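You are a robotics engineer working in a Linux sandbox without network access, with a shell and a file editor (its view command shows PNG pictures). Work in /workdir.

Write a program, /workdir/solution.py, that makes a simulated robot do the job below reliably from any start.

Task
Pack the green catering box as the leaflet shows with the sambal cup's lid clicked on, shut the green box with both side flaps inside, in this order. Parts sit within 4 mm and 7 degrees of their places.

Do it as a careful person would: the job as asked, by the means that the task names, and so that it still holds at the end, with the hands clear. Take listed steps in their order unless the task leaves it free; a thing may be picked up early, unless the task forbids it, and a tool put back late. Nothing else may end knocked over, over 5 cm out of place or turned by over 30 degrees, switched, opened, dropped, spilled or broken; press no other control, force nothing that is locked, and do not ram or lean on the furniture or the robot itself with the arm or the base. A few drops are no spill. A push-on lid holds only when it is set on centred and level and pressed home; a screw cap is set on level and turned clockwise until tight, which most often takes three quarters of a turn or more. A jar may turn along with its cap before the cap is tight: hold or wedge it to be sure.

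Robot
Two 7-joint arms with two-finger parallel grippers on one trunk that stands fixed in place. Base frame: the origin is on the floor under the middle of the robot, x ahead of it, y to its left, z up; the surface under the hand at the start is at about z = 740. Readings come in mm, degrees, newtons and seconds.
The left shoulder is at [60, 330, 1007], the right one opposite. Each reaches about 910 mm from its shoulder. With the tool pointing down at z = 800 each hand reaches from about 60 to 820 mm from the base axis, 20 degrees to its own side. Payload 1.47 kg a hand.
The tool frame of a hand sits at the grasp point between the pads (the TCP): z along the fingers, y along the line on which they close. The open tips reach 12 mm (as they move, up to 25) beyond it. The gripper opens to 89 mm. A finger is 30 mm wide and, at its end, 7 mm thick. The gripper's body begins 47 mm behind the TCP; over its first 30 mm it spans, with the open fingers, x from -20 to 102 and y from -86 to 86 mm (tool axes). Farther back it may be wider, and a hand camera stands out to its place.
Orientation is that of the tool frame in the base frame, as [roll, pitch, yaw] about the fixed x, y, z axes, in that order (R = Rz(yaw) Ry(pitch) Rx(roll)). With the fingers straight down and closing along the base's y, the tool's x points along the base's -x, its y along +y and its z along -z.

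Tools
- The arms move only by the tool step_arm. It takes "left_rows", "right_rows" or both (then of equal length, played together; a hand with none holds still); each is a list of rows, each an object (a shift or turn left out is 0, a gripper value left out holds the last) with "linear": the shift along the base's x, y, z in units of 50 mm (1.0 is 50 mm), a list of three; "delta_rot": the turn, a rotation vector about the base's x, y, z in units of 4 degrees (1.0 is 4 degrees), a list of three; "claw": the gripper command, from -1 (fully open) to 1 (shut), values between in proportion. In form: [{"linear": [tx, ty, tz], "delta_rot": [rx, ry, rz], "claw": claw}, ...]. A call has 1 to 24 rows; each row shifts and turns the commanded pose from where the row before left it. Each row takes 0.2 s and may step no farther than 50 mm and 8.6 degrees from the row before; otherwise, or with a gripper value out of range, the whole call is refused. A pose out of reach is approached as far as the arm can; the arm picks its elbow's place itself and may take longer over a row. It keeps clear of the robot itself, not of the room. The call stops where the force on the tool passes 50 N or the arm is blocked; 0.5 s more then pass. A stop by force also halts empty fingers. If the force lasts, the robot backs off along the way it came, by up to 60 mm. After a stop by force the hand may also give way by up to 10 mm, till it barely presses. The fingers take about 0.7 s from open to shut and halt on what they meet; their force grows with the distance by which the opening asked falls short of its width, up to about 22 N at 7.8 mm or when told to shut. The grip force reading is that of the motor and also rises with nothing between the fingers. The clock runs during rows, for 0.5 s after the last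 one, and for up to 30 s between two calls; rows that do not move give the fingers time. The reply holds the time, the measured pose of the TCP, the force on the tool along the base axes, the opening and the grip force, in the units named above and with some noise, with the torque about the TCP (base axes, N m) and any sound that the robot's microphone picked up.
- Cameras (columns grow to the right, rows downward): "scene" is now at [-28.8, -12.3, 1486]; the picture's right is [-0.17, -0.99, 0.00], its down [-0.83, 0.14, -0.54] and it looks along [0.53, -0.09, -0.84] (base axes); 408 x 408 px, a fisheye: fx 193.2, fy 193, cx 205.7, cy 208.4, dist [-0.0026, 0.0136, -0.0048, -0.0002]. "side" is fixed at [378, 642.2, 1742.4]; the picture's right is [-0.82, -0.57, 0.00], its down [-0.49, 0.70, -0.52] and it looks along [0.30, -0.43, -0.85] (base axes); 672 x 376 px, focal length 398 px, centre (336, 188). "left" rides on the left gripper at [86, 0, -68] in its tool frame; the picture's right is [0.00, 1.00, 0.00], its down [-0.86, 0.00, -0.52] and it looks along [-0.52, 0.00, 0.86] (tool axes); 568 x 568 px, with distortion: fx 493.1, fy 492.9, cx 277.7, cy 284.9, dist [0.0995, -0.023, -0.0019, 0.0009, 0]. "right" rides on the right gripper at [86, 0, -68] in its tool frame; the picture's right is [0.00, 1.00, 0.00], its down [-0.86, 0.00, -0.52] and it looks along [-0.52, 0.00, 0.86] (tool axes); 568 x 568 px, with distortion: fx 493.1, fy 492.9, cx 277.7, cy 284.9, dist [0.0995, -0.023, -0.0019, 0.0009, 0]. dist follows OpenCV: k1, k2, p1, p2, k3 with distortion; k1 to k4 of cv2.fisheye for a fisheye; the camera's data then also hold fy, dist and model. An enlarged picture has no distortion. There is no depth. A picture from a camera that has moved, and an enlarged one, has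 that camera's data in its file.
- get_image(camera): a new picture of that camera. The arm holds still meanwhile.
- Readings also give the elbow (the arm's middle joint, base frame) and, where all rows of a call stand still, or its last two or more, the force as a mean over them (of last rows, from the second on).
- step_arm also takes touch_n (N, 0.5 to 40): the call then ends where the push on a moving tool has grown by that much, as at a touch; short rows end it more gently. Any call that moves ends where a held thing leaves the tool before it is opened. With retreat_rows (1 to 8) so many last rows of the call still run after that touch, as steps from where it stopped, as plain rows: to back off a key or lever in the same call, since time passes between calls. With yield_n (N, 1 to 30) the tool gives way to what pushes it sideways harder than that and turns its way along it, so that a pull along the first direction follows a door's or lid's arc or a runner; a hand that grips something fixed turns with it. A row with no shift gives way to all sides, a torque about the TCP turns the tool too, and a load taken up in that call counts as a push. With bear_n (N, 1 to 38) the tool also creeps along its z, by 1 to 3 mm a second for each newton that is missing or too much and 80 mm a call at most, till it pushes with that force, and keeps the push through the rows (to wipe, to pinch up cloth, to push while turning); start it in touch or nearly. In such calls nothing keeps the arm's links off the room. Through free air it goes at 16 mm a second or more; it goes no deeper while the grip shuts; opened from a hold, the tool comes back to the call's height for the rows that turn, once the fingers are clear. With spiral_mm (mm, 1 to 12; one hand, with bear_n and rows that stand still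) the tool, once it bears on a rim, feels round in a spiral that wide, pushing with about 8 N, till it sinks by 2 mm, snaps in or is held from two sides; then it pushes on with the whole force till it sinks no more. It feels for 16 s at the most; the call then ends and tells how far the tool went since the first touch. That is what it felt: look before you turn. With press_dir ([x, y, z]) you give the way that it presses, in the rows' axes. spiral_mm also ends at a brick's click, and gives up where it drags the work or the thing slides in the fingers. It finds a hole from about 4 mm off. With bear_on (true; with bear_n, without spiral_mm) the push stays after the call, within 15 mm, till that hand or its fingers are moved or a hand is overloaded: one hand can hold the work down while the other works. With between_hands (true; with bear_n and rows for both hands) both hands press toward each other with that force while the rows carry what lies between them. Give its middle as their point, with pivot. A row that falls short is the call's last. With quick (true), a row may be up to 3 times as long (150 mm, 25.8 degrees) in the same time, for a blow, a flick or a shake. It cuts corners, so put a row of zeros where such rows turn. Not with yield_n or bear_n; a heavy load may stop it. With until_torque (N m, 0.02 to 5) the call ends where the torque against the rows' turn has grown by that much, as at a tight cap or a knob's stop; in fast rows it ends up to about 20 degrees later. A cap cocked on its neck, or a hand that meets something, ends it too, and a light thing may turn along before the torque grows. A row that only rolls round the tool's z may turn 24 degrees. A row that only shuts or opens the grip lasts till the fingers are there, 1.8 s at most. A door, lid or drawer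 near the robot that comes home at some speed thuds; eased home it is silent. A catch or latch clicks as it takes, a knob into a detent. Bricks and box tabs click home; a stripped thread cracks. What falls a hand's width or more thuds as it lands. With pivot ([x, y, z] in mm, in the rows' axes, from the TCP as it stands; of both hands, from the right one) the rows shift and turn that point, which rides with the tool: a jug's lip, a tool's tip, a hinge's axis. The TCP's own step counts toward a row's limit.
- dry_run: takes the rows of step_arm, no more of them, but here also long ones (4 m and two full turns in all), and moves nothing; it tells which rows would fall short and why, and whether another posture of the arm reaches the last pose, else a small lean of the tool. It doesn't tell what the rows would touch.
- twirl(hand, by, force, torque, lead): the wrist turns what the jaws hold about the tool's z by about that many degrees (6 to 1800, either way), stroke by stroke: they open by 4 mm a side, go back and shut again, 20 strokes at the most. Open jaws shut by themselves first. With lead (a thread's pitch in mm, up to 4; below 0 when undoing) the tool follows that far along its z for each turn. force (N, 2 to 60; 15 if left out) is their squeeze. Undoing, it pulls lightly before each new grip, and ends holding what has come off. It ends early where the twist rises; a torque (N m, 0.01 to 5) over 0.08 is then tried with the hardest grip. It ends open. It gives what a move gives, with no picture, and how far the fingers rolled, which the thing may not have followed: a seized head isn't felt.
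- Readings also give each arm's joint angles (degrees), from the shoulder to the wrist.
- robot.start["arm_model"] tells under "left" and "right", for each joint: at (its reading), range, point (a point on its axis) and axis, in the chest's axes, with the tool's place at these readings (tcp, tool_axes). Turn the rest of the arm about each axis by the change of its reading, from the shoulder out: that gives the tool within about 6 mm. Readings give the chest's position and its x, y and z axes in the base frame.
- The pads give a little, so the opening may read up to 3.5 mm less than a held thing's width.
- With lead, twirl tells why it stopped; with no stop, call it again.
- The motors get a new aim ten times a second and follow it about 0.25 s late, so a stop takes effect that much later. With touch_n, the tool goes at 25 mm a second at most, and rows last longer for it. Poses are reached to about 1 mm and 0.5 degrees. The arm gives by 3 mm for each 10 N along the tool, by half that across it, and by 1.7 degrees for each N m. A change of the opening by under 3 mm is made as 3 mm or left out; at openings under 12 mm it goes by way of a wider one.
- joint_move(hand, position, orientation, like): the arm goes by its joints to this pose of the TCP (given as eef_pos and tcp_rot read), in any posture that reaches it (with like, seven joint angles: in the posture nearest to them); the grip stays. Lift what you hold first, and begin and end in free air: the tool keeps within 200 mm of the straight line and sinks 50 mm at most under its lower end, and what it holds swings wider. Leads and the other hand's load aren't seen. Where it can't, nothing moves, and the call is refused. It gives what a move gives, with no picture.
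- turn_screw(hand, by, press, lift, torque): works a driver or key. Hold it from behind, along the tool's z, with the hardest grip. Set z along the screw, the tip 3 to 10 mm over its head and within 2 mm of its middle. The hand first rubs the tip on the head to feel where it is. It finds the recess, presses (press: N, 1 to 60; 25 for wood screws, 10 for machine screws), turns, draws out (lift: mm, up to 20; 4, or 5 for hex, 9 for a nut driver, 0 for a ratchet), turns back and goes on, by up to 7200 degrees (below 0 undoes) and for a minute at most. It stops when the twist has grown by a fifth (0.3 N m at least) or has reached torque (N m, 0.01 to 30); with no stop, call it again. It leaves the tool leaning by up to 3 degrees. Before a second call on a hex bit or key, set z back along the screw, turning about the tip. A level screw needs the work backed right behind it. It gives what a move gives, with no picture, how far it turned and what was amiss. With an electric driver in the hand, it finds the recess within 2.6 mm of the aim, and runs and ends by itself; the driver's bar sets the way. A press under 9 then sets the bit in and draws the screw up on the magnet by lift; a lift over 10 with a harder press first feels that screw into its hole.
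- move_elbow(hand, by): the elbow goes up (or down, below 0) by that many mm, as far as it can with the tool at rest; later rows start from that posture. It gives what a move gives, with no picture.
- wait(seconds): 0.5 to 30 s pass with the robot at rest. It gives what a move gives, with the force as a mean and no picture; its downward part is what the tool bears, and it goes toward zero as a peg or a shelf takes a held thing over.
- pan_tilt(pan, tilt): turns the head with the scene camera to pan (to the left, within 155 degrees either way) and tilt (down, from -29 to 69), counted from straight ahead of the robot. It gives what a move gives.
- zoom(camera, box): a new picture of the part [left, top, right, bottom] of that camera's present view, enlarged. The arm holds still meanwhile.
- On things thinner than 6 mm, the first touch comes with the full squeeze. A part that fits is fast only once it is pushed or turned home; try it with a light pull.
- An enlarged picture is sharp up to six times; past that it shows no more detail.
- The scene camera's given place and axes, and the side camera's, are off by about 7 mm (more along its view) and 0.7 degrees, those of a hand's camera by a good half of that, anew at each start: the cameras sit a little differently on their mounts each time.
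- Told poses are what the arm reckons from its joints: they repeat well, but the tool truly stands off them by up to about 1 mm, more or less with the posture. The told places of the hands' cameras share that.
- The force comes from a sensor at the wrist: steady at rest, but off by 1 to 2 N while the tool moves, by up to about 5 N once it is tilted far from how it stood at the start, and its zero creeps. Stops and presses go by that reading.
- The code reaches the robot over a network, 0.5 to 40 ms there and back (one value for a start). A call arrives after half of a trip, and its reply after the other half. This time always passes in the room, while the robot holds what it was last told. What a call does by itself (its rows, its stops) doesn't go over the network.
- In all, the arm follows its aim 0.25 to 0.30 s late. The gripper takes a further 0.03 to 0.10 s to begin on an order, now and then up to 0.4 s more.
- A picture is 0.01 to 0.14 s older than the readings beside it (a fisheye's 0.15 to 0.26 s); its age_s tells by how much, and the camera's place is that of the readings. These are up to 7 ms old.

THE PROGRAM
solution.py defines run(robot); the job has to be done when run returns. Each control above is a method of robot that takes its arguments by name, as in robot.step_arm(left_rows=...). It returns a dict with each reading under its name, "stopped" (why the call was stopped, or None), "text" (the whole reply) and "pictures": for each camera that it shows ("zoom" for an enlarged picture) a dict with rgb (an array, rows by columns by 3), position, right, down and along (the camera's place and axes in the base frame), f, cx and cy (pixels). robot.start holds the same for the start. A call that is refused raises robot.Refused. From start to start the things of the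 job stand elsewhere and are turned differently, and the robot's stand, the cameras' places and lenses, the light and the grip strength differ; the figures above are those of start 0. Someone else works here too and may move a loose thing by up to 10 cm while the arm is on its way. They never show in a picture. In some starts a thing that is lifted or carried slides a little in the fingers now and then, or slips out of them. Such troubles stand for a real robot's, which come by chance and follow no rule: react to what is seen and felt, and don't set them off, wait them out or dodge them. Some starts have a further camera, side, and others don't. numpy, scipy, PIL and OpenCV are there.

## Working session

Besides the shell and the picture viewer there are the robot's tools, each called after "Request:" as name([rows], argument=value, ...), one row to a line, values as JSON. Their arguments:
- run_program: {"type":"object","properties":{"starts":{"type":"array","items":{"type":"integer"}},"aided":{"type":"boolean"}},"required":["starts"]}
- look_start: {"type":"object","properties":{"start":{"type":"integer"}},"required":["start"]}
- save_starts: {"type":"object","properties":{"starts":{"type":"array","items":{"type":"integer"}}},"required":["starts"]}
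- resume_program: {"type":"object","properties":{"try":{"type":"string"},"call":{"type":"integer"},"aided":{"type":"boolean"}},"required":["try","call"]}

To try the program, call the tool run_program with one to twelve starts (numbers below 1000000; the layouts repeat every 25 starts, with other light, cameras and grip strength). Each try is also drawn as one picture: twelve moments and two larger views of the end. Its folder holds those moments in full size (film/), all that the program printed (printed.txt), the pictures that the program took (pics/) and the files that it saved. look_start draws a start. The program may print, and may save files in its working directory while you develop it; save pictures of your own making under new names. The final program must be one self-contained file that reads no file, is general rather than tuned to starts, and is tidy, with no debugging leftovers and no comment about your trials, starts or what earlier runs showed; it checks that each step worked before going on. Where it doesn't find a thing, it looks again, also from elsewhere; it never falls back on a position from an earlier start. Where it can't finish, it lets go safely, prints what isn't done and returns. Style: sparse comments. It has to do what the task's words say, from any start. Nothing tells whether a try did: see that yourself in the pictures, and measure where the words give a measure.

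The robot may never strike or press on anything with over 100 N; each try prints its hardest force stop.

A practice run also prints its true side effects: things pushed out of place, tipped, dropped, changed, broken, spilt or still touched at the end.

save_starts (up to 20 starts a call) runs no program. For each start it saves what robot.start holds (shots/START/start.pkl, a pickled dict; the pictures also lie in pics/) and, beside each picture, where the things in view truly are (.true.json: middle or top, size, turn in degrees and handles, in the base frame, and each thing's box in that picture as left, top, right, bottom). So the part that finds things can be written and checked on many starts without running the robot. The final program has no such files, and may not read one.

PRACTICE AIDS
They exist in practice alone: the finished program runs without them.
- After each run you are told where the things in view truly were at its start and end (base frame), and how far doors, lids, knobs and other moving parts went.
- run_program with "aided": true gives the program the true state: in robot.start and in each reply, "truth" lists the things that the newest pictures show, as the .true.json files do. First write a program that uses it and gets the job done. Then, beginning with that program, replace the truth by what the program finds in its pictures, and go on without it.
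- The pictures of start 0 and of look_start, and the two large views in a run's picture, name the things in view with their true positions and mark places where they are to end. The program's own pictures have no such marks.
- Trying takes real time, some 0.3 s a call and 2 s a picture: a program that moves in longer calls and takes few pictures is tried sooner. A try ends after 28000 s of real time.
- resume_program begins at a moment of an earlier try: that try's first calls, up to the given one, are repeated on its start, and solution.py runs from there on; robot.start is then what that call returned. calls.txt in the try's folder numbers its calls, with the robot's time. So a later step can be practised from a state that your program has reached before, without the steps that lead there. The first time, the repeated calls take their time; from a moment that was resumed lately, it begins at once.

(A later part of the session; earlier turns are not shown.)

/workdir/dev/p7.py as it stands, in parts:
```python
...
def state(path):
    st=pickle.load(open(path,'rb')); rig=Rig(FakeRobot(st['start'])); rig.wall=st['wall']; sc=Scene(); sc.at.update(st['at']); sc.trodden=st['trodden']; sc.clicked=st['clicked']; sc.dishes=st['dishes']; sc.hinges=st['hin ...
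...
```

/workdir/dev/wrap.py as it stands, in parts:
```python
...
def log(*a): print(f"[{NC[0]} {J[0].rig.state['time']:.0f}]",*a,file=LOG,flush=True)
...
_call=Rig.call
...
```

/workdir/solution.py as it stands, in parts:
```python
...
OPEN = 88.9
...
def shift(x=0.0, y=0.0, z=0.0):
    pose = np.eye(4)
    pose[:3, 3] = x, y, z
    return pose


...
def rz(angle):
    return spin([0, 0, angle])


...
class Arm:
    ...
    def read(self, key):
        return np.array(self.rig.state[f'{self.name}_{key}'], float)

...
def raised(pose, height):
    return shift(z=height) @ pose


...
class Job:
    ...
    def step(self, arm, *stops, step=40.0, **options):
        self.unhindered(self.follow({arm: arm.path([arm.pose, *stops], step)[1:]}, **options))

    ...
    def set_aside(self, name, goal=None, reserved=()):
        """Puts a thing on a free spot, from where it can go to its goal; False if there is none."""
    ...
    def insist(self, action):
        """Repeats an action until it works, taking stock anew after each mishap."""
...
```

View /workdir/end070.png

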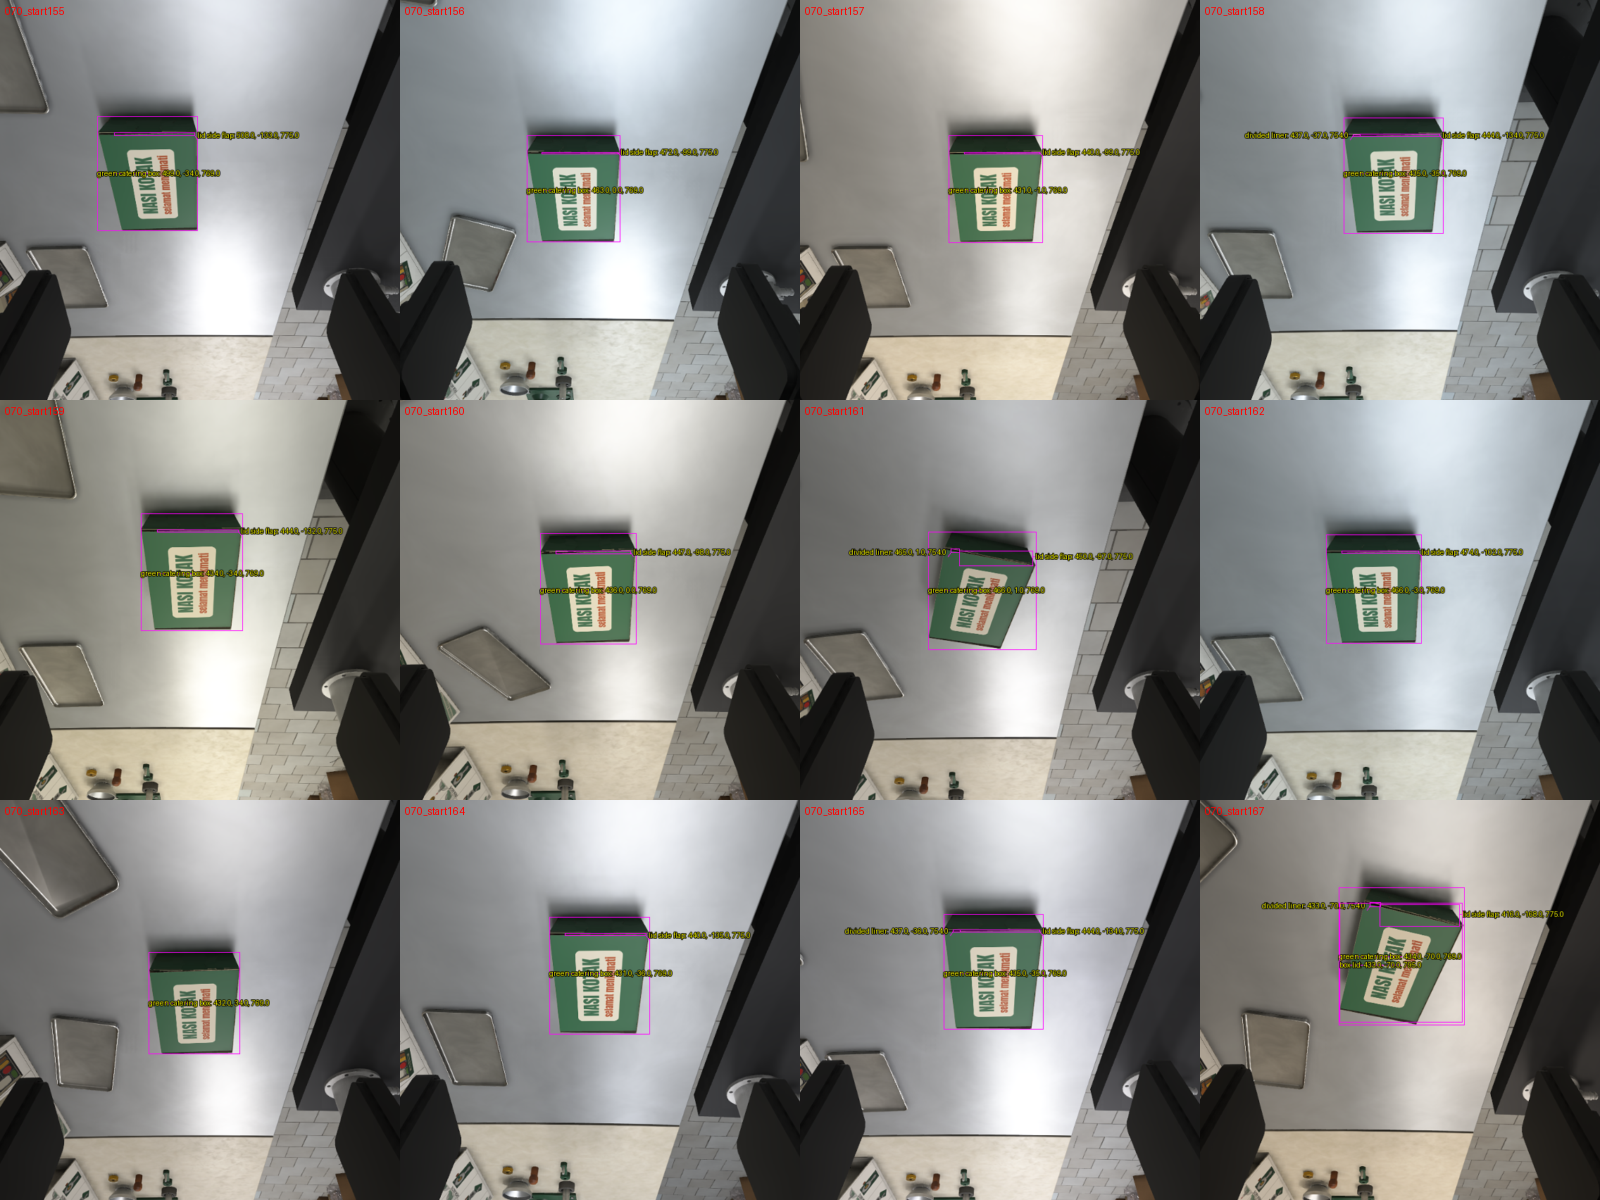

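```bash
cd /workdir && cat /tmp/t.py; cat dev/wrap.py; ls runs | awk -F_ '{print $1}' | sort -u | tr '\n' ' '; ls runs/052*; head -c 2500 $(ls -d runs/052* | head -1)/log.txt
```

```text
import glob,re
rows=[]
for f in sorted(glob.glob('runs/0[4-6]*/log.txt')):
    L=open(f).read().split('\n'); tr={}
    try:
        for l in open(f.replace('log.txt','trace.txt')):
            p=l.split(); tr[int(p[0])]=p[4]
    except Exception as e: pass
    cur=None
    for l in L:
        m=re.match(r'\[(\d+) \d+\] +(.*)',l)
        if not m: continue
        c,t=int(m[1]),m[2]
        if t.startswith('take '): cur=[] if t.split()[1]=='tofu' else None; ev=False
        elif cur is not None:
            if t.startswith('STOP') and 'left the tool' in t: ev=True
            elif t.startswith('grip '):
                p=t.split(); cur.append(f"{float(p[1]):.1f}>{p[2]}/{p[3]}{'!' if ev else ''}({tr.get(c,'')[:-1]})"); ev=False
            elif t.startswith('took') or t.startswith('TROUBLE'):
                print(f[5:-8].replace('_start','/'),t.split()[2] if t.startswith('took') else 'X',*cur); cur=None


# ================= dev only
import pickle, time as _time, traceback
np.set_printoptions(precision=1, suppress=True, linewidth=200)
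SHORT={'green catering box':'box','divided liner':'liner','paper rice parcel':'rice','fried drumstick':'drumstick','sambal cup':'cup','sambal cup lid':'cap','fried tofu':'tofu','fried tempeh':'tempeh','baby cucumber':'cucumber'}
BEGAN=_time.time(); WALL=[2100]
TRACE=open('trace.txt','w'); TR={}; HELD=set(); LOG=open('log.txt','w'); SHOTS=[]; J=[None]; NC=[0]; CTX=[]
def log(*a): print(f"[{NC[0]} {J[0].rig.state['time']:.0f}]",*a,file=LOG,flush=True)
def tpose(n):
    t=TR[n]; return shift(*t['centre'][:2],t['centre'][2]-t['size'][2]/2)@rz(t['yaw'])
def terr(n,P):
    if n not in TR or P is None: return ''
    T=tpose(n); per=360 if n in('box','liner','drumstick') else 180
    d=apply(P,(0,0,TR[n]['size'][2]/2))-TR[n]['centre']; d=d@level(P)[:3,:3]
    return f"err {d} "+('' if n in ROUND else f"{(yaw_of(P)-yaw_of(T)+per/2)%per-per/2:.1f}")
KNOWN={'stopped','text','time','chest position','chest axes','head pan, tilt','truth','arm_model','pictures'}|{h+'_'+k for h in('left','right') for k in('eef_pos','tcp_rot','contact_force','mean force','ft_torque','grip_width','finger_force','joint angles','elbow')}|{'taken'}|{h+" joints allow a turn about the tool's z of" for h in('left','right')}; SAID=set()
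def joints(): return ' '.join(a.name[0]+str(a.read('joint angles').round().astype(int).tolist()).replace(' ','') for a in J[0].arms)
_call=Rig.call
def call(self,tool,**k):
    if _time.time()-BEGAN>WALL[0]: raise RuntimeError('wall time is up')
    t0=self.state['time']; r=_call(self,tool,**k); NC[0]+=1
    if tool!='get_image':
        hs=[a for a in self.arms if a.name+'_rows' in k or k.get('hand')==a.name]
        print(NC[0],'/'.join(CTX[-2:]),tool[:5],max([len(k.get(a.name+'_rows',[])) for a in self.arms]),f"{r['time']-t0:.1f}s",*[f"{a.name[0]} {a.pose[:3,3].round(1)} {a.read('joint angles').round().astype(int).tolist()} w{a.width} g{a.read('finger_force')} F{a.force}" for a in hs],file=TRACE,flush=True)
    for t in r.get('truth') or []:
        n=SHORT.get(t['name'],t['name']); o=TR.get(n)
        if o and n in SIZE and n not in HELD and not any(a.load and a.load.name==n for a in self.arms) and norm(np.subtract(t['centre'],o['centre']))>8: log('  MOVED',n,o['centre'],'->',t['centre'],t['yaw'],t['tilt'],'/'.join(CTX))
        if n in HELD and not any(a.load and a.load.name==n for a in self.arms): HELD.discard(n)
        TR[n]=t
    HELD.update(a.load.name for a in self.arms if a.load)
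    if r.get('stopped'): log('STOP',tool,r['stopped'][:200],joints())
    extra=set(r)-KNOWN
    lines=[l for l in r['text'].split('\n') if l and l.split(':')[0] not in KNOWN and not l.startswith('stopped')]
    for l in lines:
        key=''.join(c for c in l if not c.isdigit())[:40]
        if key not in SAID or 'sound' in l or 'hear' in l: SAID.add(key); log('TEXT',tool,l[:260])
    return r
Rig.call=call
_snap=Eyes.snap
def snap(self,arm):
    v=_snap(self,arm); v.index=len(SHOTS)
    pic=dict(v.picture); pic['rgb']=cv2.imencode('.png',np.asarray(pic['rgb']))[1]
    SHOTS.append(dict(tool=v.tool.copy(),hand=arm.name,pic=pic,width=arm.width,truth=dict(TR),at=dict(self.scene.at),load=arm.load and tuple(arm.load[:2]),near=v.near,hinges=self.scene.hinges.copy(),ctx=list(CTX),call=NC[0],mount=arm.mount,grey=arm.grey,packed=self.scene.contents()))
    if arm.load and arm.load.name in TR: log('  held',v.index,terr(arm.load.name,v.tool@arm.load.pose),'tilt',TR[arm.load.name].get('tilt'),arm.width,arm.read('finger_force'),'J3',arm.read('joint angles')[2])
    return v
Eyes.snap=snap
_fit=Eyes.fit
def fit(self,name,views,guess,*a,**k):
    f=_fit(self,name,views,guess,*a,**k)
    if not CTX or CTX[-1] not in('search','locate','hollow_up'): log('  fit',name,[v.index for v in views],f'{f.agreement:.2f} moved {apart(f.pose,guess):.1f}',terr(name,f.pose),f.hinges if name=='box' else '')
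    return f
Eyes.fit=fit
def traced(cls,fn,after=None,quiet=False):
    f=getattr(cls,fn)
    def g(self,*a,**k):
        CTX.append(fn); t=_time.process_time()
        if not quiet: log(fn,*[x if isinstance(x,str) else x.name for x in a if isinstance(x,(str,Arm))])
        try: r=f(self,*a,**k)
        except Trouble as e: log('TROUBLE in',fn,e); raise
        finally: CTX.pop()
        if after: after(self,r,*a)
        return r
    setattr(cls,fn,g)
traced(Eyes,'search',lambda s,r,n,v,*a:log('  search',n,len(v),f'{r[0][0]:.2f}',terr(n,r[0].pose)) if 'locate' not in CTX else 0,True)
traced(Eyes,'calibrate',lambda s,r,*a:log('  mounts',*[np.r_[(inv(m.told_mount)@m.mount)[:3,3],10*turn_between(m.told_mount,m.mount)] for m in s.rig.arms],terr('box',s.scene.at.get('box'))))
def desc(G): return f"{round(bearing(G[:3,1])+90)%360}/{np.degrees(np.arcsin(G[2,0])):.0f}"
traced(Job,'take',lambda s,r,n,w:log('  took',w.arm.name,desc(w.grasp),f'cost {w.cost:.0f} width {w.arm.width} force {w.arm.read("finger_force")}'))
traced(Eyes,'locate',lambda s,r,n,v,p:log('  LOCATE',n,[w.index for w in v],f'{r.agreement:.2f}',r.pose is not None and f"tilt {tilt_of(r.pose):.0f} true {TR.get(n,{}).get('tilt')} err {middle(n,r.pose)-TR.get(n,{}).get('centre',0)} in {s.scene.after(n,r.pose).inside(n)}"),True)
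traced(Eyes,'hollow_up',lambda s,r,*a:log('  HOLLOW',np.array(r)*100,TR.get('cap',{}).get('tilt')),True)
_plan=rescue_plan
def rescue_plan(arms,scene,name,detour=True):
    t=_time.process_time(); r=_plan(arms,scene,name,detour)
    if detour:
        pickle.dump(dict(scene=vars(scene),start=START,wall=arms[0].rig.wall,name=name),open(f'rescue_{NC[0]}.pkl','wb'))
        log('  RESCUE',name,f'{_time.process_time()-t:.0f}s',r and f"{r[0].arm.name} cost {r[0].cost:.0f} pick {desc(scene.at[name]@r[0].grasp)} place {desc(r[1]@r[0].grasp)} tilt {tilt_of(r[1]):.0f} at {r[1][:3,3]} w {r[0].grip.width:.0f}/{r[0].grip.approach:.0f} out {r[0].out}")
    return r
traced(Job,'tucked',lambda s,r:log('  tucked',r))
for fn in ('survey','rescue','unload','bring','put','hunt','set_aside','set_box','shut','inspect','nudge','slide','click','press_cap','look_round_box','unfork','recover','tuck_in','press_lid','bend_lid','turn_over','lower','drag_box','uncover'): traced(Job,fn)
def result(n):
    if n not in TR or 'box' not in TR: return '?'
    B=tpose('box'); want=Scene(); want.at['box']=B; want.at['liner']=want.target('liner'); want.at['cup']=want.target('cup'); W=want.target(n); per=360 if n in('liner','drumstick') else 180
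    return f"{n[:4]}{apply(inv(W),TR[n]['centre'])-(0,0,TR[n]['size'][2]/2)}"+('' if n in ROUND else f"{(TR[n]['yaw']-yaw_of(B)+per/2)%per-per/2:.0f}")
def packed(s,r,n):
    log('  ALL',*[result(m) for m in s.scene.contents()])
    log('  RESULT',result(n),'believed',s.scene.error(n),joints()); pickle.dump(dict(wall=s.rig.wall,at=s.scene.at,trodden=s.scene.trodden,hinges=s.scene.hinges,clicked=s.scene.clicked,dishes=s.scene.dishes,mounts=[(a.mount,a.told_mount,a.grey) for a in s.arms],start=START),open(f'state_{NC[0]}.pkl','wb'))
traced(Job,'pack',packed)
_grip=Arm.grip
def peek(arm,tag):
    n=arm.load.name; J[0].eyes.snap(arm)
    if n in TR and n!='box': log('  '+tag,result(n),'tilt',TR[n]['tilt'],'box',TR['box']['centre'],TR['box']['yaw'],result('liner'),'lid',TR.get('box lid',{}).get('now'),'hand',arm.name[0],desc(inv(arm.load.pose)))
def grip(self,w):
    let=self.load and TR and CTX and CTX[-1]=='put'
    if let: peek(self,'BEFORE')
    r=_grip(self,w)
    if let: J[0].rig.call('wait',seconds=0.5); peek(self,'AFTER')
    if w<55 and w!=GRIP['box'].approach and w not in(18,44,40) and CTX and CTX[-1] in ('take','tuck_in','press_lid'): log('  grip',w,self.width,self.read('finger_force'))
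    return r
Arm.grip=grip
_creep=Job.creep
def creep(self,arm,depth,idle,done,*a):
    z=arm.pose[:3,3]; n=NC[0]; r=_creep(self,arm,depth,idle,done,*a); log('  creep',depth,r,NC[0]-n,arm.pose[:3,3]-z,arm.force-idle,self.rig.heard[-30:]); return r
Job.creep=creep
_check=Job.check_load
def check_load(self,arm,view=None):
    if not arm.load: return
    n=arm.load.name; P=arm.pose@arm.load.pose; O=arm.load.origin
    try: return _check(self,arm,view)
    except Trouble:
        J[0].rig.call('wait',seconds=1); J[0].rig.call('get_image',camera='scene'); J[0].eyes.snap(arm); t=TR.get(n,{})
        log('  SLIP',n,CTX,'from',O[:3,3],'at',P[:3,3],'lies',t.get('centre'),t.get('yaw'),'tilt',t.get('tilt'),t.get('foot_top_z'),'box',self.scene.at.get('box',np.eye(4))[:2,3]); raise
Job.check_load=check_load
_swing=Arm.swing
def swing(self,pose,like):
    q=self.read('joint angles'); r=_swing(self,pose,like)
    if np.abs(self.read('joint angles')-like).max()>25: log('  POSTURE',self.name,q.round(),'like',like.round(),'got',self.read('joint angles').round(),pose[:3,3].round())
    return r
Arm.swing=swing
_travel=Job.travel
def travel(self,arm,*goals,**k):
    try: return _travel(self,arm,*goals,**k)
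    except Trouble as e:
        if 'no free way' in str(e):
            log('  NOWAY',arm.name,arm.pose[:3,3],joints(),goals[0][:3,3],len(goals)); pickle.dump(dict(scene=vars(self.scene),state={k:v for k,v in self.rig.state.items() if k!='pictures'},arm=arm.name,goals=goals,wall=self.rig.wall,load=arm.load and tuple(arm.load[:4])+(None,)),open(f'noway_{NC[0]}.pkl','wb'))
        raise
Job.travel=travel
_init=Job.__init__
def init(self,robot): _init(self,robot); J[0]=self
Job.__init__=init
_run=run
def run(robot):
    global START
    START={k:v for k,v in robot.start.items() if k!='pictures'}; START['pictures']={h:robot.start['pictures'][h] for h in ('left','right') if h in robot.start.get('pictures',{})}
    t=_time.process_time()
    try: _run(robot)
    except Exception: log(traceback.format_exc()); print(traceback.format_exc()[-300:])
    pickle.dump(dict(shots=SHOTS,start=START),open('shots.pkl','wb'))
    print(f"t={J[0].rig.state['time']:.0f} cpu={_time.process_time()-t:.0f}",*([result(n) for n in ORDER] if TR else []))
003 004 005 006 007 008 009 010 011 012 013 014 015 016 017 018 019 020 021 022 023 024 025 026 027 028 029 030 031 032 033 034 035 036 037 038 039 040 041 042 043 044 045 047 048 049 050 051 052 053 054 055 056 057 058 059 060 061 062 063 064 065 066 067 068 069 070 071 runs/052_start11:
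calls.txt
film
film.png
log.txt
pics
printed.txt
shots.pkl
solution.py
trace.txt

runs/052_start3:
calls.txt
film
film.png
log.txt
pics
printed.txt
shots.pkl
solution.py
trace.txt

runs/052_start38:
calls.txt
film
film.png
log.txt
pics
printed.txt
shots.pkl
solution.py
trace.txt

runs/052_start42:
calls.txt
film
film.png
log.txt
pics
printed.txt
shots.pkl
solution.py
trace.txt

runs/052_start7:
calls.txt
film
film.png
log.txt
pics
printed.txt
shots.pkl
solution.py
trace.txt

runs/052_start9:
calls.txt
film
film.png
log.txt
pics
printed.txt
shots.pkl
solution.py
trace.txt
[0 0] survey
[18 21] calibrate
[18 21]   mounts [ 3.6  1.  -6.  -2.9  0.2  0.5] [-0.7  4.2  1.3 -2.2 -1.2  1.9] 
[18 21]   search box 8 0.62 err [-1.7  3.  -0.5] -0.3
[18 21]   search liner 8 0.69 err [-0.4 -0.2 -0. ] -0.5
[18 21]   search drumstick 8 0.82 err [ 0.3 -0.7  0. ] -0.8
[18 21]   search rice 8 0.73 err [-0.2  0.  -0. ] -0.2
[18 21]   search cup 8 0.80 err [-0.6  4.  -0. ] 
[18 21]   search cap 8 0.71 err [-0.9  3.4  0. ] 
[18 21]   search tofu 8 0.93 err [3.3 0.9 0.5] -0.3
[18 21]   search tempeh 8 0.96 err [3.7 0.5 0. ] -0.4
[18 21]   search cucumber 8 0.82 err [ 0.9 -4.2  0.5] -0.4
[18 21] calibrate
[18 21]   mounts [ 3.7  0.7 -5.9 -1.2 -1.7 -0.5] [-1.3  3.9  1.4 -4.2 -3.3  0.3] err [-2.4  0.7 -0.5] -0.1
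[18 21] calibrate
[18 21]   mounts [ 3.7  0.6 -5.9 -1.5 -2.  -0.6] [-1.3  3.8  1.5 -4.4 -3.8  0.2] err [-2.5  0.4 -0.5] -0.1
[18 21] set_aside tofu
[18 21] take tofu
[20 46]   fit tofu [8] 1.00 moved 3.8 err [-2.3  3.4  0.5] -0.8 
[23 50]   fit tofu [9] 0.84 moved 2.8 err [0.5 2.6 0.5] -0.2 
[29 55]   fit tofu [10] 0.60 moved 0.8 err [-0.2  2.3  0.5] -0.2 
[35 62] STOP step_arm stopped in row 1 (right hand): the held thing left the tool; the commanded pose is now the measured one l[-6,-18,0,103,13,96,86] r[2,66,3,44,-3,70,-85]
[43 71] STOP step_arm stopped in row 1 (right hand): the held thing left the tool; the commanded pose is now the measured one l[-6,-18,0,103,13,96,86] r[2,66,3,44,-3,69,-85]
[49 77] STOP step_arm stopped in row 1 (right hand): the held thing left the tool; the commanded pose is now the measured one l[-6,-18,0,103,13,96,86] r[2,66,3,45,-3,69,-85]
[53 82] STOP step_arm stopped in row 1 (right hand): the held thing left the tool; the commanded pose is now the measured one l[-6,-18,0,103,13,96,86] r[2,66,3,45,-3,69,-85]
[57 86] STOP step_arm stopped in row 1 (right hand): the held thing left the tool; the commanded pose is now the measured one l[-6,-18,0,103,13,96,86] r[2,66,3,46,-3,68,-85]
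[59 89] STOP step_arm stopped in row 1 (right hand): the held thing left the tool; the commanded pose is now the measured one l[-6,-18,0,103,13,96,86] r[2,66,3,46,-3,68,-85]
[69 100] STOP step_arm stopped in row 1 (right hand): the held thing left the tool; the commanded pose is now the measured one l[-6,-18,0,103,13,96,86] r[2,66,3,46,-3,68,-85]
[77 109] STOP step_arm stopped in row 1 (right hand): the held thing left the tool; the commanded pose is now the measured one l[-6,-18,0,103,13,96,86] r[2,66,3,46,-3,68,-85]
[80 113]   MOVED to
```

```bash
cd /workdir && cat dev/x7.py; cat dev.sh mk.sh
```

```text
def claw(w): return float(np.clip(1-2*w/OPEN,-1,1))
def rows(job,arm,rs,**k):
    t=job.rig.state['time']; r=job.rig.call('step_arm',**{f'{arm.name}_rows':rs},**k)
    return f"{r['time']-t:.1f}/{arm.width:.1f}/{arm.read('finger_force'):.1f}"+('!' if r['stopped'] else '')
LONG=[False]
def close_on(job,arm,name,grip):
    out=[]; dice=np.random.default_rng(1)
    for i in range(25):
        if LONG[0]:
            rows(job,arm,[{'claw':claw(59)}]); _time.sleep(dice.uniform(0,0.1))
            out.append(rows(job,arm,[{'claw':claw(50)}]))
        else:
            rows(job,arm,[{'claw':claw(34)}]); a=rows(job,arm,[{'claw':claw(25.8)}]); _time.sleep(dice.uniform(0,0.1))
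            out.append(a[:9]+rows(job,arm,[{'claw':claw(23.8)}]))
    print(LONG,*out)
    raise Trouble('done')
Job.close_on=close_on
_grasps=grasps
def grasps(name):
    poses,d=_grasps(name)
    if name=='tofu' and LONG[0]: return np.array([pinch((0,0,14.5),h,lean,52) for h in (0,180) for lean in LEANS]),d
    return poses,d
def _run(robot):
    job=Job(robot); job.survey()
    LONG[0]=round(TR['tofu']['centre'][0]) not in (747,651,638)
    if LONG[0]: GRIP['tofu']=Grip(52,72,50,58,shift(0,0,10))
    with contextlib.suppress(Trouble): job.set_aside('tofu')
    TR.clear()
#!/bin/bash
cd /workdir; cat src/*.py dev/wrap.py "$@" > solution.py; python3 -m py_compile solution.py
#!/bin/bash
cd /workdir; cat "$@" > solution.py; python3 -m py_compile solution.py
```

```bash
cd /workdir && python3 /tmp/t.py | tail -75; for r in 049 050 051 052; do for d in runs/${r}_*; do echo $d $(head -c 900 $d/printed.txt | head -3); done; done
```

```text
053/64 270/26 25.8>25.6/0.4(1.0) 23.6>23.7/0.1!(1.5) 21.7>21.6/2.2(0.9)
055/41 90/0 25.8>26.0/0.1(1.1)
055/52 90/0 25.8>26.0/0.5(1.0) 22.0>22.0/2.0!(1.2)
055/56 90/0 25.8>25.6/0.4(1.4) 23.6>23.6/1.5(0.9)
055/58 270/12 25.8>25.9/0.1(1.1) 23.9>23.6/1.1(1.3)
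055/62 90/12 25.8>25.5/0.1(1.0) 23.5>23.3/1.7(1.3)
055/66 90/0 25.8>25.9/0.0(1.2) 23.9>23.7/1.0(1.3)
055/70 270/12 25.8>26.4/0.0(1.0) 24.4>23.8/1.1(1.3)
056/41 90/0 25.8>26.0/0.0(1.1)
056/57 270/12 25.8>25.7/0.1(1.1) 23.7>23.1/1.5(1.3)
056/59 90/0 25.8>25.8/0.0(1.0) 23.8>23.6/1.3(1.4)
056/59 90/0 25.8>25.5/0.1(1.0) 23.5>23.2/1.9(0.9)
056/60 90/0 25.8>25.7/0.6(1.2) 23.7>24.0/0.1!(1.4) 22.0>21.6/1.0(1.2)
056/61 270/12 25.8>25.7/0.1(1.0) 23.7>23.1/1.5(1.2)
056/63 90/0 25.8>25.5/0.1(1.0) 23.5>23.1/1.7(1.0)
056/65 270/26 25.8>26.0/0.1(1.0)
057/41 90/0 25.8>25.5/0.2(1.1) 23.5>23.2/2.0(1.4)
057/43 270/20 25.8>25.6/0.8(1.0) 23.6>23.5/1.8(0.7)
057/67 90/0 25.8>25.7/0.6(1.0) 23.7>23.1/1.8(0.9)
057/69 270/20 25.8>25.8/0.0(1.0) 23.8>23.6/1.9(0.7)
057/72 90/0 25.8>25.6/0.1(1.0) 23.6>23.2/1.5(1.2)
057/73 270/12 25.8>25.6/0.1(1.0) 23.6>23.6/1.3(1.3)
057/74 90/0 25.8>25.5/1.2(1.0)
062/100 90/0 25.8>25.6/0.1(1.2) 23.6>23.0/1.8(1.0)
062/101 90/0 25.8>26.0/0.2(1.1)
062/102 90/0 25.8>25.5/0.3(1.1) 23.5>23.5/1.6(0.9)
062/103 90/0 25.8>25.5/0.3(1.1) 23.5>23.4/2.1(1.3)
062/104 270/12 25.8>25.6/0.1(0.9) 23.6>23.6/1.3(1.2)
062/105 90/0 25.8>25.9/0.6(1.0) 23.9>23.7/1.6(1.4)
062/106 90/0 25.8>26.0/0.2(1.0)
062/107 270/12 25.8>25.6/0.7(1.0) 23.6>23.6/1.4(0.9)
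062/108 270/12 25.8>26.0/0.2(1.0)
062/109 90/0 25.8>25.7/0.4(1.0) 23.7>26.0/0.0!(1.3) 21.1>21.2/2.2(0.9)
062/109 90/0 25.8>26.0/0.1(1.0) 21.6>21.9/1.1(1.5)
063/111 270/12 25.8>25.7/0.0(1.1) 23.7>24.6/0.4!(1.3) 22.6>22.6/0.1!(1.3) 21.0>21.1/2.8(1.0)
063/112 90/12 25.8>25.6/0.2(1.0) 23.6>23.0/1.5(1.0)
063/113 90/0 25.8>26.4/0.4(1.0) 24.4>23.7/1.5(0.9)
063/114 270/26 25.8>26.0/0.1(1.2) 22.4>22.0/2.0!(0.7)
063/115 270/26 25.8>26.0/0.1(1.1)
063/118 270/20 25.8>25.9/0.5(1.0) 23.9>23.7/1.2(0.7)
063/119 90/20 25.8>26.0/0.8(1.0)
063/120 270/12 25.8>26.4/0.1(1.2) 24.4>23.5/1.3(1.3)
065/110 90/0 25.8>25.9/1.3(1.0)
065/110 90/0 25.8>25.9/0.0(1.0) 23.9>23.7/1.2(1.4)
065/117 90/0 25.8>26.0/0.0(1.0)
065/119 270/20 25.8>25.6/0.8(1.0) 23.6>23.5/1.3(1.0)
065/121 90/0 25.8>26.0/0.0(1.4)
065/122 90/0 25.8>25.6/0.8(1.1)
065/122 90/0 25.8>26.0/0.2(1.1) 22.4>22.8/0.0!(1.3) 21.2>23.7/0.1!(1.5) 18.9>19.6/2.7!(1.4)
065/123 90/0 25.8>26.1/0.3(1.1) 24.1>23.8/1.6(1.0)
065/124 90/0 25.8>26.0/0.1(1.3)
065/125 90/0 25.8>25.9/0.0(1.0) 23.9>23.5/1.6(0.7)
065/126 90/0 25.8>26.0/0.1(1.0)
065/127 90/0 25.8>26.1/0.2(1.2) 24.1>24.2/2.2(0.7)
065/129 90/0 25.8>26.2/0.1(1.0) 24.2>23.7/1.8(1.4)
066/4 X
066/4 180/0 54.6>48.4/6.9(1.2)
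066/5 0/38 54.6>55.1/0.5(1.0) 53.1>52.8/1.2(1.0)
066/5 0/52 54.6>54.8/0.1(1.2) 52.8>53.5/0.4!(1.4) 51.5>52.1/1.2(1.5)
066/5 0/38 54.6>54.8/0.5(1.0) 52.8>53.1/1.1(1.6)
066/5 0/52 54.6>54.8/0.0(1.0) 52.8>52.8/0.4!(1.1)
066/5 0/52 54.6>55.1/0.8(1.0) 53.1>52.5/1.2(1.0)
066/5 0/-12 54.6>55.1/0.9(1.0) 53.1>52.8/1.3(1.0)
067/130 90/0 25.8>25.9/0.4(1.1) 23.9>23.8/0.6!(1.2)
067/131 90/0 25.8>25.9/0.3(1.0) 23.9>24.1/0.1!(1.2) 22.1>22.3/0.1!(1.8) 21.0>21.6/1.2!(1.5) 19.2>19.4/3.1(1.0)
067/132 270/12 25.8>25.6/0.1(1.0) 23.6>23.2/1.4(1.0)
067/133 90/12 25.8>25.9/1.1(1.0) 23.6>23.6/2.0(1.0)
067/134 90/0 25.8>25.9/0.0(1.0) 23.9>23.7/2.0(0.7)
067/135 90/0 25.8>26.1/0.1(1.0) 24.1>23.8/1.3(1.1)
067/136 90/12 25.8>25.7/0.8(1.0) 23.7>23.2/2.0(0.9)
067/137 90/12 25.8>26.0/0.1(0.9)
067/138 90/0 25.8>25.9/0.2(1.0) 23.9>23.6/1.3(1.0)
067/139 270/26 25.8>25.5/0.1(1.0) 23.5>23.2/1.4(1.3)
067/140 270/26 25.8>26.0/0.0(1.1)
067/142 90/0 25.8>26.1/0.0(1.0) 24.1>23.5/1.3(1.2)
runs/049_start11 44 35.5 0.9/35.3/0.0 0.9/35.3/0.0 0.9/35.3/0.0 0.9/35.3/0.1 0.9/35.3/0.0 0.9/35.3/0.2 0.9/35.3/0.2 0.9/35.3/0.0 0.9/35.3/0.0 0.9/35.3/0.0 0.9/35.3/0.1 0.9/35.3/0.1 34.5 26 0.9/26.4/0.5 0.9/26.4/0.1 0.9/26.4/0.2 0.9/26.4/0.1 0.9/26.4/0.0 0.9/26.4/0.0 0.9/26.4/0.0 1.1/26.4/0.1 0.9/26.4/0.0 0.9/26.4/0.1 0.9/26.4/0.0 0.9/26.4/0.0 32.5 24 1.4/23.9/0.0! 1.0/24.5/0.4 1.0/24.5/0.8 1.0/23.9/0.7 1.0/24.5/0.8 1.0/24.5/0.1 1.0/24.5/0.0 1.0/23.9/0.6 1.0/24.5/1.0 1.0/24.5/0.5 1.2/24.5/0.0 1.0/23.9/0.9
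runs/049_start42 44 35.5 1.2/35.6/0.1 0.9/35.6/0.2 1.0/35.6/0.0 0.9/35.6/0.1 1.0/35.6/0.1 1.0/35.6/0.0 0.9/35.6/0.0 1.0/35.6/0.0 1.0/35.6/0.0 1.0/35.6/0.1 1.0/35.6/0.0 0.9/35.6/0.1 34.5 26 1.0/25.7/0.1 0.9/25.7/0.0 1.0/25.7/0.0 1.0/25.7/0.0 1.0/25.7/0.0 1.0/25.7/0.1 0.9/25.7/0.2 1.0/25.7/0.0 1.0/25.7/0.0 1.1/25.7/0.0 1.0/25.7/0.1 0.9/25.7/0.1 32.5 24 1.0/24.1/0.2 1.2/22.8/1.6 1.0/24.1/1.1 1.5/24.1/0.0! 0.9/24.4/0.7 1.0/24.4/0.4 1.0/24.4/0.0 1.0/24.4/0.1 1.0/24.4/0.1 0.9/24.4/0.1 1.0/24.4/0.1 1.0/24.4/0.0
runs/049_start9 44 35.5 1.0/35.2/0.2 0.9/35.2/0.1 1.1/35.2/0.1 1.0/35.2/0.0 1.0/35.2/0.1 0.9/35.2/0.0 1.0/35.2/0.2 1.0/35.2/0.0 1.0/35.2/0.0 0.9/35.2/0.1 1.0/35.2/0.0 1.0/35.2/0.0 34.5 26 0.9/26.4/0.1 1.0/26.4/0.1 1.0/26.4/0.1 0.9/26.4/0.0 1.2/26.4/0.1 1.0/26.4/0.0 1.0/26.4/0.1 0.9/26.4/0.0 1.0/26.4/0.0 1.0/26.4/0.2 0.9/26.4/0.1 1.0/26.4/0.0 32.5 24 1.2/23.2/1.5 1.5/24.0/0.1! 1.0/24.4/0.3 0.9/24.4/0.2 1.0/24.0/1.5 1.0/24.4/0.5 0.9/24.4/0.7 0.9/24.4/0.0 1.0/24.0/1.3 0.9/24.4/0.7 0.9/24.4/0.4 1.0/24.4/0.1
runs/050_start11 2 2.4/22.0/3.8 2.6/22.0/3.3 2.4/22.0/4.0 2.6/22.0/3.6 2.6/22.0/3.6 2.6/22.0/3.7 2.4/22.0/3.6 2.6/22.3/2.5 2.6/22.3/3.0 2.4/21.7/3.1 2.6/22.0/2.5 2.4/21.7/3.6 2.4/22.0/3.4 2.4/22.0/3.3 2.6/21.7/3.5 2.6/22.0/3.1 2.4/21.7/3.3 2.4/21.7/3.5 2.6/22.0/2.5 2.4/21.7/3.5 2.4/22.0/3.0 2.6/21.7/3.4 3.4/21.1/0.1! 2.9/21.7/0.5 2.4/22.0/0.0 2.9/21.1/0.8 2.3/21.7/0.2 2.9/21.7/0.8 2.4/22.3/0.0 2.9/20.8/1.4 2.3/21.1/0.8 2.3/21.7/0.3 2.9/20.5/1.5 2.9/21.7/0.8 2.9/21.1/1.1 2.3/21.7/0.5 2.3/21.7/1.0 2.3/20.8/0.5 2.3/21.1/1.1 2.9/21.7/0.5 2.9/21.1/1.2 2.3/21.7/0.8 2.8/20.8/1.2 2.4/21.1/1.0 2.3/21.7/1.3 t=209 cpu=16 line[-135.3 196.3 -1.5]-89 drum[ 96.9 217.4 -0.5]-57 rice[137.5 332.4 -0.5]-65 cup[ -45. -211.9 -4.5] cap[211.9 60.4 -27.5] tofu[ 246.1 -194. 66. ]-72 temp[ 236.3 -254.6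 -0.5]-65 cucu[ 319.1 -119.8 -1. ]11
runs/050_start42 1 1.9/22.1/1.3! 1.2/20.8/2.1 1.4/21.4/0.7! 1.0/22.1/1.4 1.0/22.4/1.0 1.0/21.4/1.6 1.0/22.1/0.9 0.9/21.1/1.0 1.0/21.4/0.9 1.0/22.1/1.2 1.0/21.1/1.0 1.0/21.4/0.9 0.9/22.1/0.7 1.0/21.1/0.7 1.0/21.4/1.0 1.0/22.4/1.0 1.0/21.4/0.9 0.9/22.1/1.0 1.0/22.4/1.2 0.9/21.4/1.0 1.0/22.1/0.7 1.0/22.4/0.7 0.9/21.4/0.8 1.0/22.1/0.6 0.9/22.4/0.8 1.0/21.4/0.3 1.0/22.1/1.1 0.9/22.4/0.7 1.0/21.4/0.7 1.0/22.1/1.0 1.0/22.4/1.4 1.0/21.4/1.1 0.9/22.1/1.3 1.0/22.4/0.4 1.0/21.4/1.3 1.0/22.1/0.7 1.0/22.4/0.8 0.9/21.4/1.4 1.0/22.1/1.2 1.0/22.4/1.2 1.0/22.1/1.2 1.0/22.1/0.3 0.9/21.1/0.5 1.0/22.1/1.0 0.9/22.1/1.1 t=142 cpu=16 line[ 6.3 -244. -1.5]64 drum[-285.1 -276.2 -0.5]94 rice[-205.3 -369.9 -0.5]86 cup[-266.7 30.9 -4.5] cap[-157.1 285.2 -27.5] tofu[-430.9 221.6 67. ]-46 temp[-509. 266.7 -0.5]-39 cucu[-287.9 196. -1. ]37
runs/050_start9 0 2.1/20.8/4.6 1.5/20.4/5.7 1.7/22.8/0.1 1.0/20.0/3.0 1.0/20.0/2.4 1.5/20.0/1.1! 1.0/19.6/1.4 1.1/18.8/2.4 0.9/19.6/1.4 1.0/17.6/17.8 1.0/19.2/1.3 1.1/18.8/2.3 1.1/16.0/18.2 0.9/19.2/0.6 1.5/19.2/0.1! 0.9/19.6/1.1 1.0/19.2/1.1 1.4/19.6/0.8 1.0/19.2/1.3 0.9/19.6/0.4 1.0/20.0/1.2 1.0/19.2/1.3 0.9/19.6/0.8 0.9/19.2/0.6 1.0/19.6/0.6 1.0/20.0/0.7 0.9/19.2/1.3 1.0/19.6/0.7 1.0/18.8/0.9 0.9/19.6/0.4 0.9/20.0/0.9 1.0/19.2/0.8 1.0/19.6/1.0 0.9/19.2/0.7 1.2/19.6/1.3 1.0/20.0/0.7 0.9/19.2/1.0 0.9/19.6/0.9 1.0/19.2/1.7 1.0/19.6/0.8 0.9/20.0/1.1 1.0/19.2/0.9 1.2/19.6/1.4 0.9/19.2/0.5 0.9/19.6/0.8 t=137 cpu=15 line[ 58.8 248.3 -1.5]-178 drum[290. 127.1 -0.5]-106 rice[421.3 243.5 -0.5]66 cup[ 222.7 -102.1 -4.5] cap[-143.4 -172.8 -27.5] tofu[ -27.1 -258.4 66. ]58 temp[ -87.4 -312.8 -0.5]65 cucu[ 102.5 -184.6 -1. ]-39
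runs/051_start38 2.4/18.3/18.6 2.4/21.1/1.3 3.0/20.7/0.1! t=67 cpu=23
runs/051_start42 2.4/21.4/4.1 2.5/18.8/18.5 2.4/21.1/1.0 3.0/21.1/0.3! t=71 cpu=21
runs/051_start9 2.4/22.0/3.6 2.6/22.0/4.2 2.6/21.6/3.9 2.7/22.0/3.7 2.4/21.6/4.2 2.6/22.0/3.4 2.4/22.0/4.4 2.6/21.6/4.1 2.4/22.0/3.5 3.3/21.6/1.9! 3.0/21.2/1.4 3.2/20.8/1.7 2.4/21.2/0.9 t=102 cpu=22
runs/052_start11 [True] 1.2/50.8/1.5 1.0/50.5/2.1 1.5/51.1/1.0! 1.0/50.5/1.3 1.0/50.5/1.7 1.2/49.3/2.5 1.7/51.1/0.8! 1.0/50.8/2.1 1.0/50.5/2.0 1.6/50.5/1.5! 1.1/50.5/2.0 1.6/50.8/1.7! 1.2/50.5/1.4 1.5/51.5/2.7! 1.6/52.4/0.7! 1.2/48.7/2.4 1.2/50.5/1.3 1.2/48.7/2.2 1.0/50.5/1.3 1.6/52.7/0.4! 1.1/50.5/2.0 1.2/49.6/1.9 1.2/49.6/1.4 2.3/51.1/0.0! 1.1/50.5/1.6 t=113 cpu=24
runs/052_start3 [True] 1.0/50.8/1.7 1.1/50.5/1.6 0.9/50.8/1.2 1.0/50.5/1.5 1.5/50.5/1.2 1.5/50.8/1.8 1.7/50.5/2.1 1.7/50.5/1.2 1.0/50.5/2.1 1.1/50.8/5.2 1.0/50.5/1.1 1.6/50.5/0.7 1.0/50.8/1.5 1.0/50.5/1.6 1.0/50.8/1.5 1.0/50.5/1.3 1.0/50.0/1.1 1.0/50.8/1.8 0.9/50.5/1.8 1.1/50.8/3.6 1.1/50.5/0.9 1.2/50.5/8.6 1.0/50.5/1.3 2.0/50.5/1.6 1.0/50.8/1.3 t=113 cpu=24
runs/052_start38 [False] 1.0/26.1/1.3/23.8/1.9 1.0/25.7/1.0/23.0/1.5 1.0/26.1/1.3/23.8/1.5 1.0/25.7/1.0/23.8/1.4 1.0/25.7/1.0/23.0/2.1 0.9/26.1/0.8/23.8/1.6 0.9/25.7/1.4/23.8/1.4 1.0/25.7/0.9/23.0/1.7 0.9/26.1/0.8/23.8/1.5 0.9/25.7/1.3/23.8/1.2 1.0/25.7/1.0/23.0/1.8 1.0/26.1/1.3/23.8/0.8 1.0/25.7/1.3/23.8/1.9 1.0/25.7/0.8/23.0/1.7 1.0/26.1/1.3/23.8/1.7 1.0/25.7/1.3/23.8/1.6 1.0/25.7/0.9/23.0/1.7 0.9/26.1/1.3/23.8/1.7 0.9/25.7/1.3/23.0/1.4 0.9/25.7/1.0/23.0/1.8 1.0/26.1/1.3/23.8/1.0 0.9/25.7/1.0/23.8/1.9 1.0/25.7/1.0/23.0/2.0 0.9/26.5/1.4/24.2/1.1 1.0/25.7/1.4/23.8/1.5 t=134 cpu=25
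runs/052_start42 [False] 1.0/25.7/1.4/23.8/1.5 0.9/25.7/1.1/23.1/1.7 0.9/26.1/0.8/23.8/1.2 1.0/25.7/1.4/23.1/1.7 1.0/26.4/0.8/24.1/1.1 1.0/25.7/1.3/23.8/1.6 0.9/25.7/1.1/23.1/1.8 0.9/26.1/1.4/23.8/1.4 0.9/25.7/1.1/23.1/1.8 1.0/25.7/1.0/23.1/1.8 0.9/26.1/1.4/23.8/1.4 1.0/25.7/0.8/23.1/1.7 1.0/25.7/1.0/23.1/2.0 1.0/26.1/0.8/23.8/1.5 1.0/25.7/1.3/23.1/2.0 1.0/26.4/0.8/23.8/1.4 1.0/25.7/1.3/23.8/1.3 1.0/25.7/1.0/23.1/2.0 0.9/26.1/0.8/23.8/1.7 1.0/25.7/1.3/23.1/1.1 0.9/25.7/1.1/23.1/1.8 0.9/26.1/1.4/23.8/1.2 1.0/25.7/1.4/23.1/1.7 1.0/25.7/1.1/23.1/2.0 0.9/26.1/0.9/23.8/1.0 t=132 cpu=24
runs/052_start7 [True] 1.0/50.4/2.0 1.7/50.4/0.9! 1.6/50.4/1.6! 1.6/50.4/1.6! 0.9/50.8/1.5 1.0/50.4/1.2 1.0/50.8/1.6 1.0/50.0/1.4 1.1/50.4/1.0 1.0/50.0/1.4 1.0/50.4/0.9 1.8/50.4/1.4! 1.9/50.8/1.3! 1.0/50.0/1.7 1.0/50.4/1.1 1.0/50.0/0.9 1.0/50.4/1.0 1.8/50.8/1.0! 1.0/50.0/0.8 1.0/50.4/1.2 1.1/48.0/13.4 1.0/50.0/0.8 1.0/50.4/0.7 1.7/50.0/0.5! 1.1/50.4/1.6 t=114 cpu=25
runs/052_start9 [False] 1.4/26.0/1.7/24.0/0.1! 1.0/26.0/0.9/23.2/0.3 1.0/25.2/0.8/25.2/0.0 0.9/25.2/0.9/25.2/0.0 1.0/25.2/0.8/25.2/0.1 0.9/25.2/0.9/25.2/0.0 1.0/25.2/0.8/25.2/0.0 1.0/25.2/0.8/25.2/0.1 0.9/25.2/0.8/25.2/0.1 1.0/25.2/0.7/25.2/0.1 1.0/25.2/0.8/25.2/0.0 1.0/25.2/0.8/25.2/0.1 1.0/25.2/0.8/25.2/0.1 1.1/25.2/0.9/25.2/0.0 0.9/25.2/0.8/25.2/0.1 1.0/25.2/0.8/25.2/0.0 1.0/25.2/0.8/25.2/0.1 0.9/26.4/1.4/23.2/0.4 0.9/25.2/0.8/25.2/0.2 0.9/25.2/0.8/25.2/0.1 1.0/25.2/0.8/25.2/0.1 1.0/25.2/0.8/25.2/0.0 1.0/25.2/0.8/25.2/0.1 0.9/25.2/0.9/25.2/0.0 0.9/25.2/0.9/25.2/0.1 t=129 cpu=25
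```

```bash
cd /workdir && cat > dev/x13.py <<'E'
# ---- dev only: does centring the tofu first keep the grip gentle
WALL[0]=600
def claw(w): return float(np.clip(1-2*w/OPEN,-1,1))
def go(job,arm,w):
    t=job.rig.state['time']; r=_call(job.rig,'step_arm',**{f'{arm.name}_rows':[{'claw':claw(w)}]})
    return f"{arm.width:.1f}/{arm.read('finger_force'):.1f}({r['time']-t:.1f})"+('!' if r['stopped'] else '')
def rest(job,arm):
    _call(job.rig,'wait',seconds=0.5); return f"~{arm.read('finger_force'):.1f}"
PLANS={'V0':(25.8,0,23.8),'V1':(25.8,34,25.8,0,23.8),'V2':(25.0,34,25.8,0,23.8),'V4':(28,25,28.8,25.8,0,23.8)}
def close_on(job,arm,name,grip):
    home=arm.pose; k=int(abs(home[0,3])*10)%3; names=['V2','V1','V4']; names=names[k:]+names[:k]; events=0
    for i,v in enumerate(names*5+['V0']*7):
        if i: job.step(arm,home@shift(0,1.2*(-1)**i,0)@rz(0.7*(-1)**(i//2)))
        out=[rest(job,arm) if w==0 else go(job,arm,w) for w in PLANS[v]]
        log('CYC',v,*out); go(job,arm,44)
        events+=any('!' in o for o in out)
        if events==3: break
    job.step(arm,raised(home,90))
    raise KeyError
def _run(robot):
    job=Job(robot); job.insist(job.survey)
    Job.close_on=close_on
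    try: job.insist(lambda: job.set_aside('tofu'))
    except (KeyError,Trouble) as e: log('END',repr(e))
    TR.clear()
E
./dev.sh dev/x13.py
```

```text
(no output)
```

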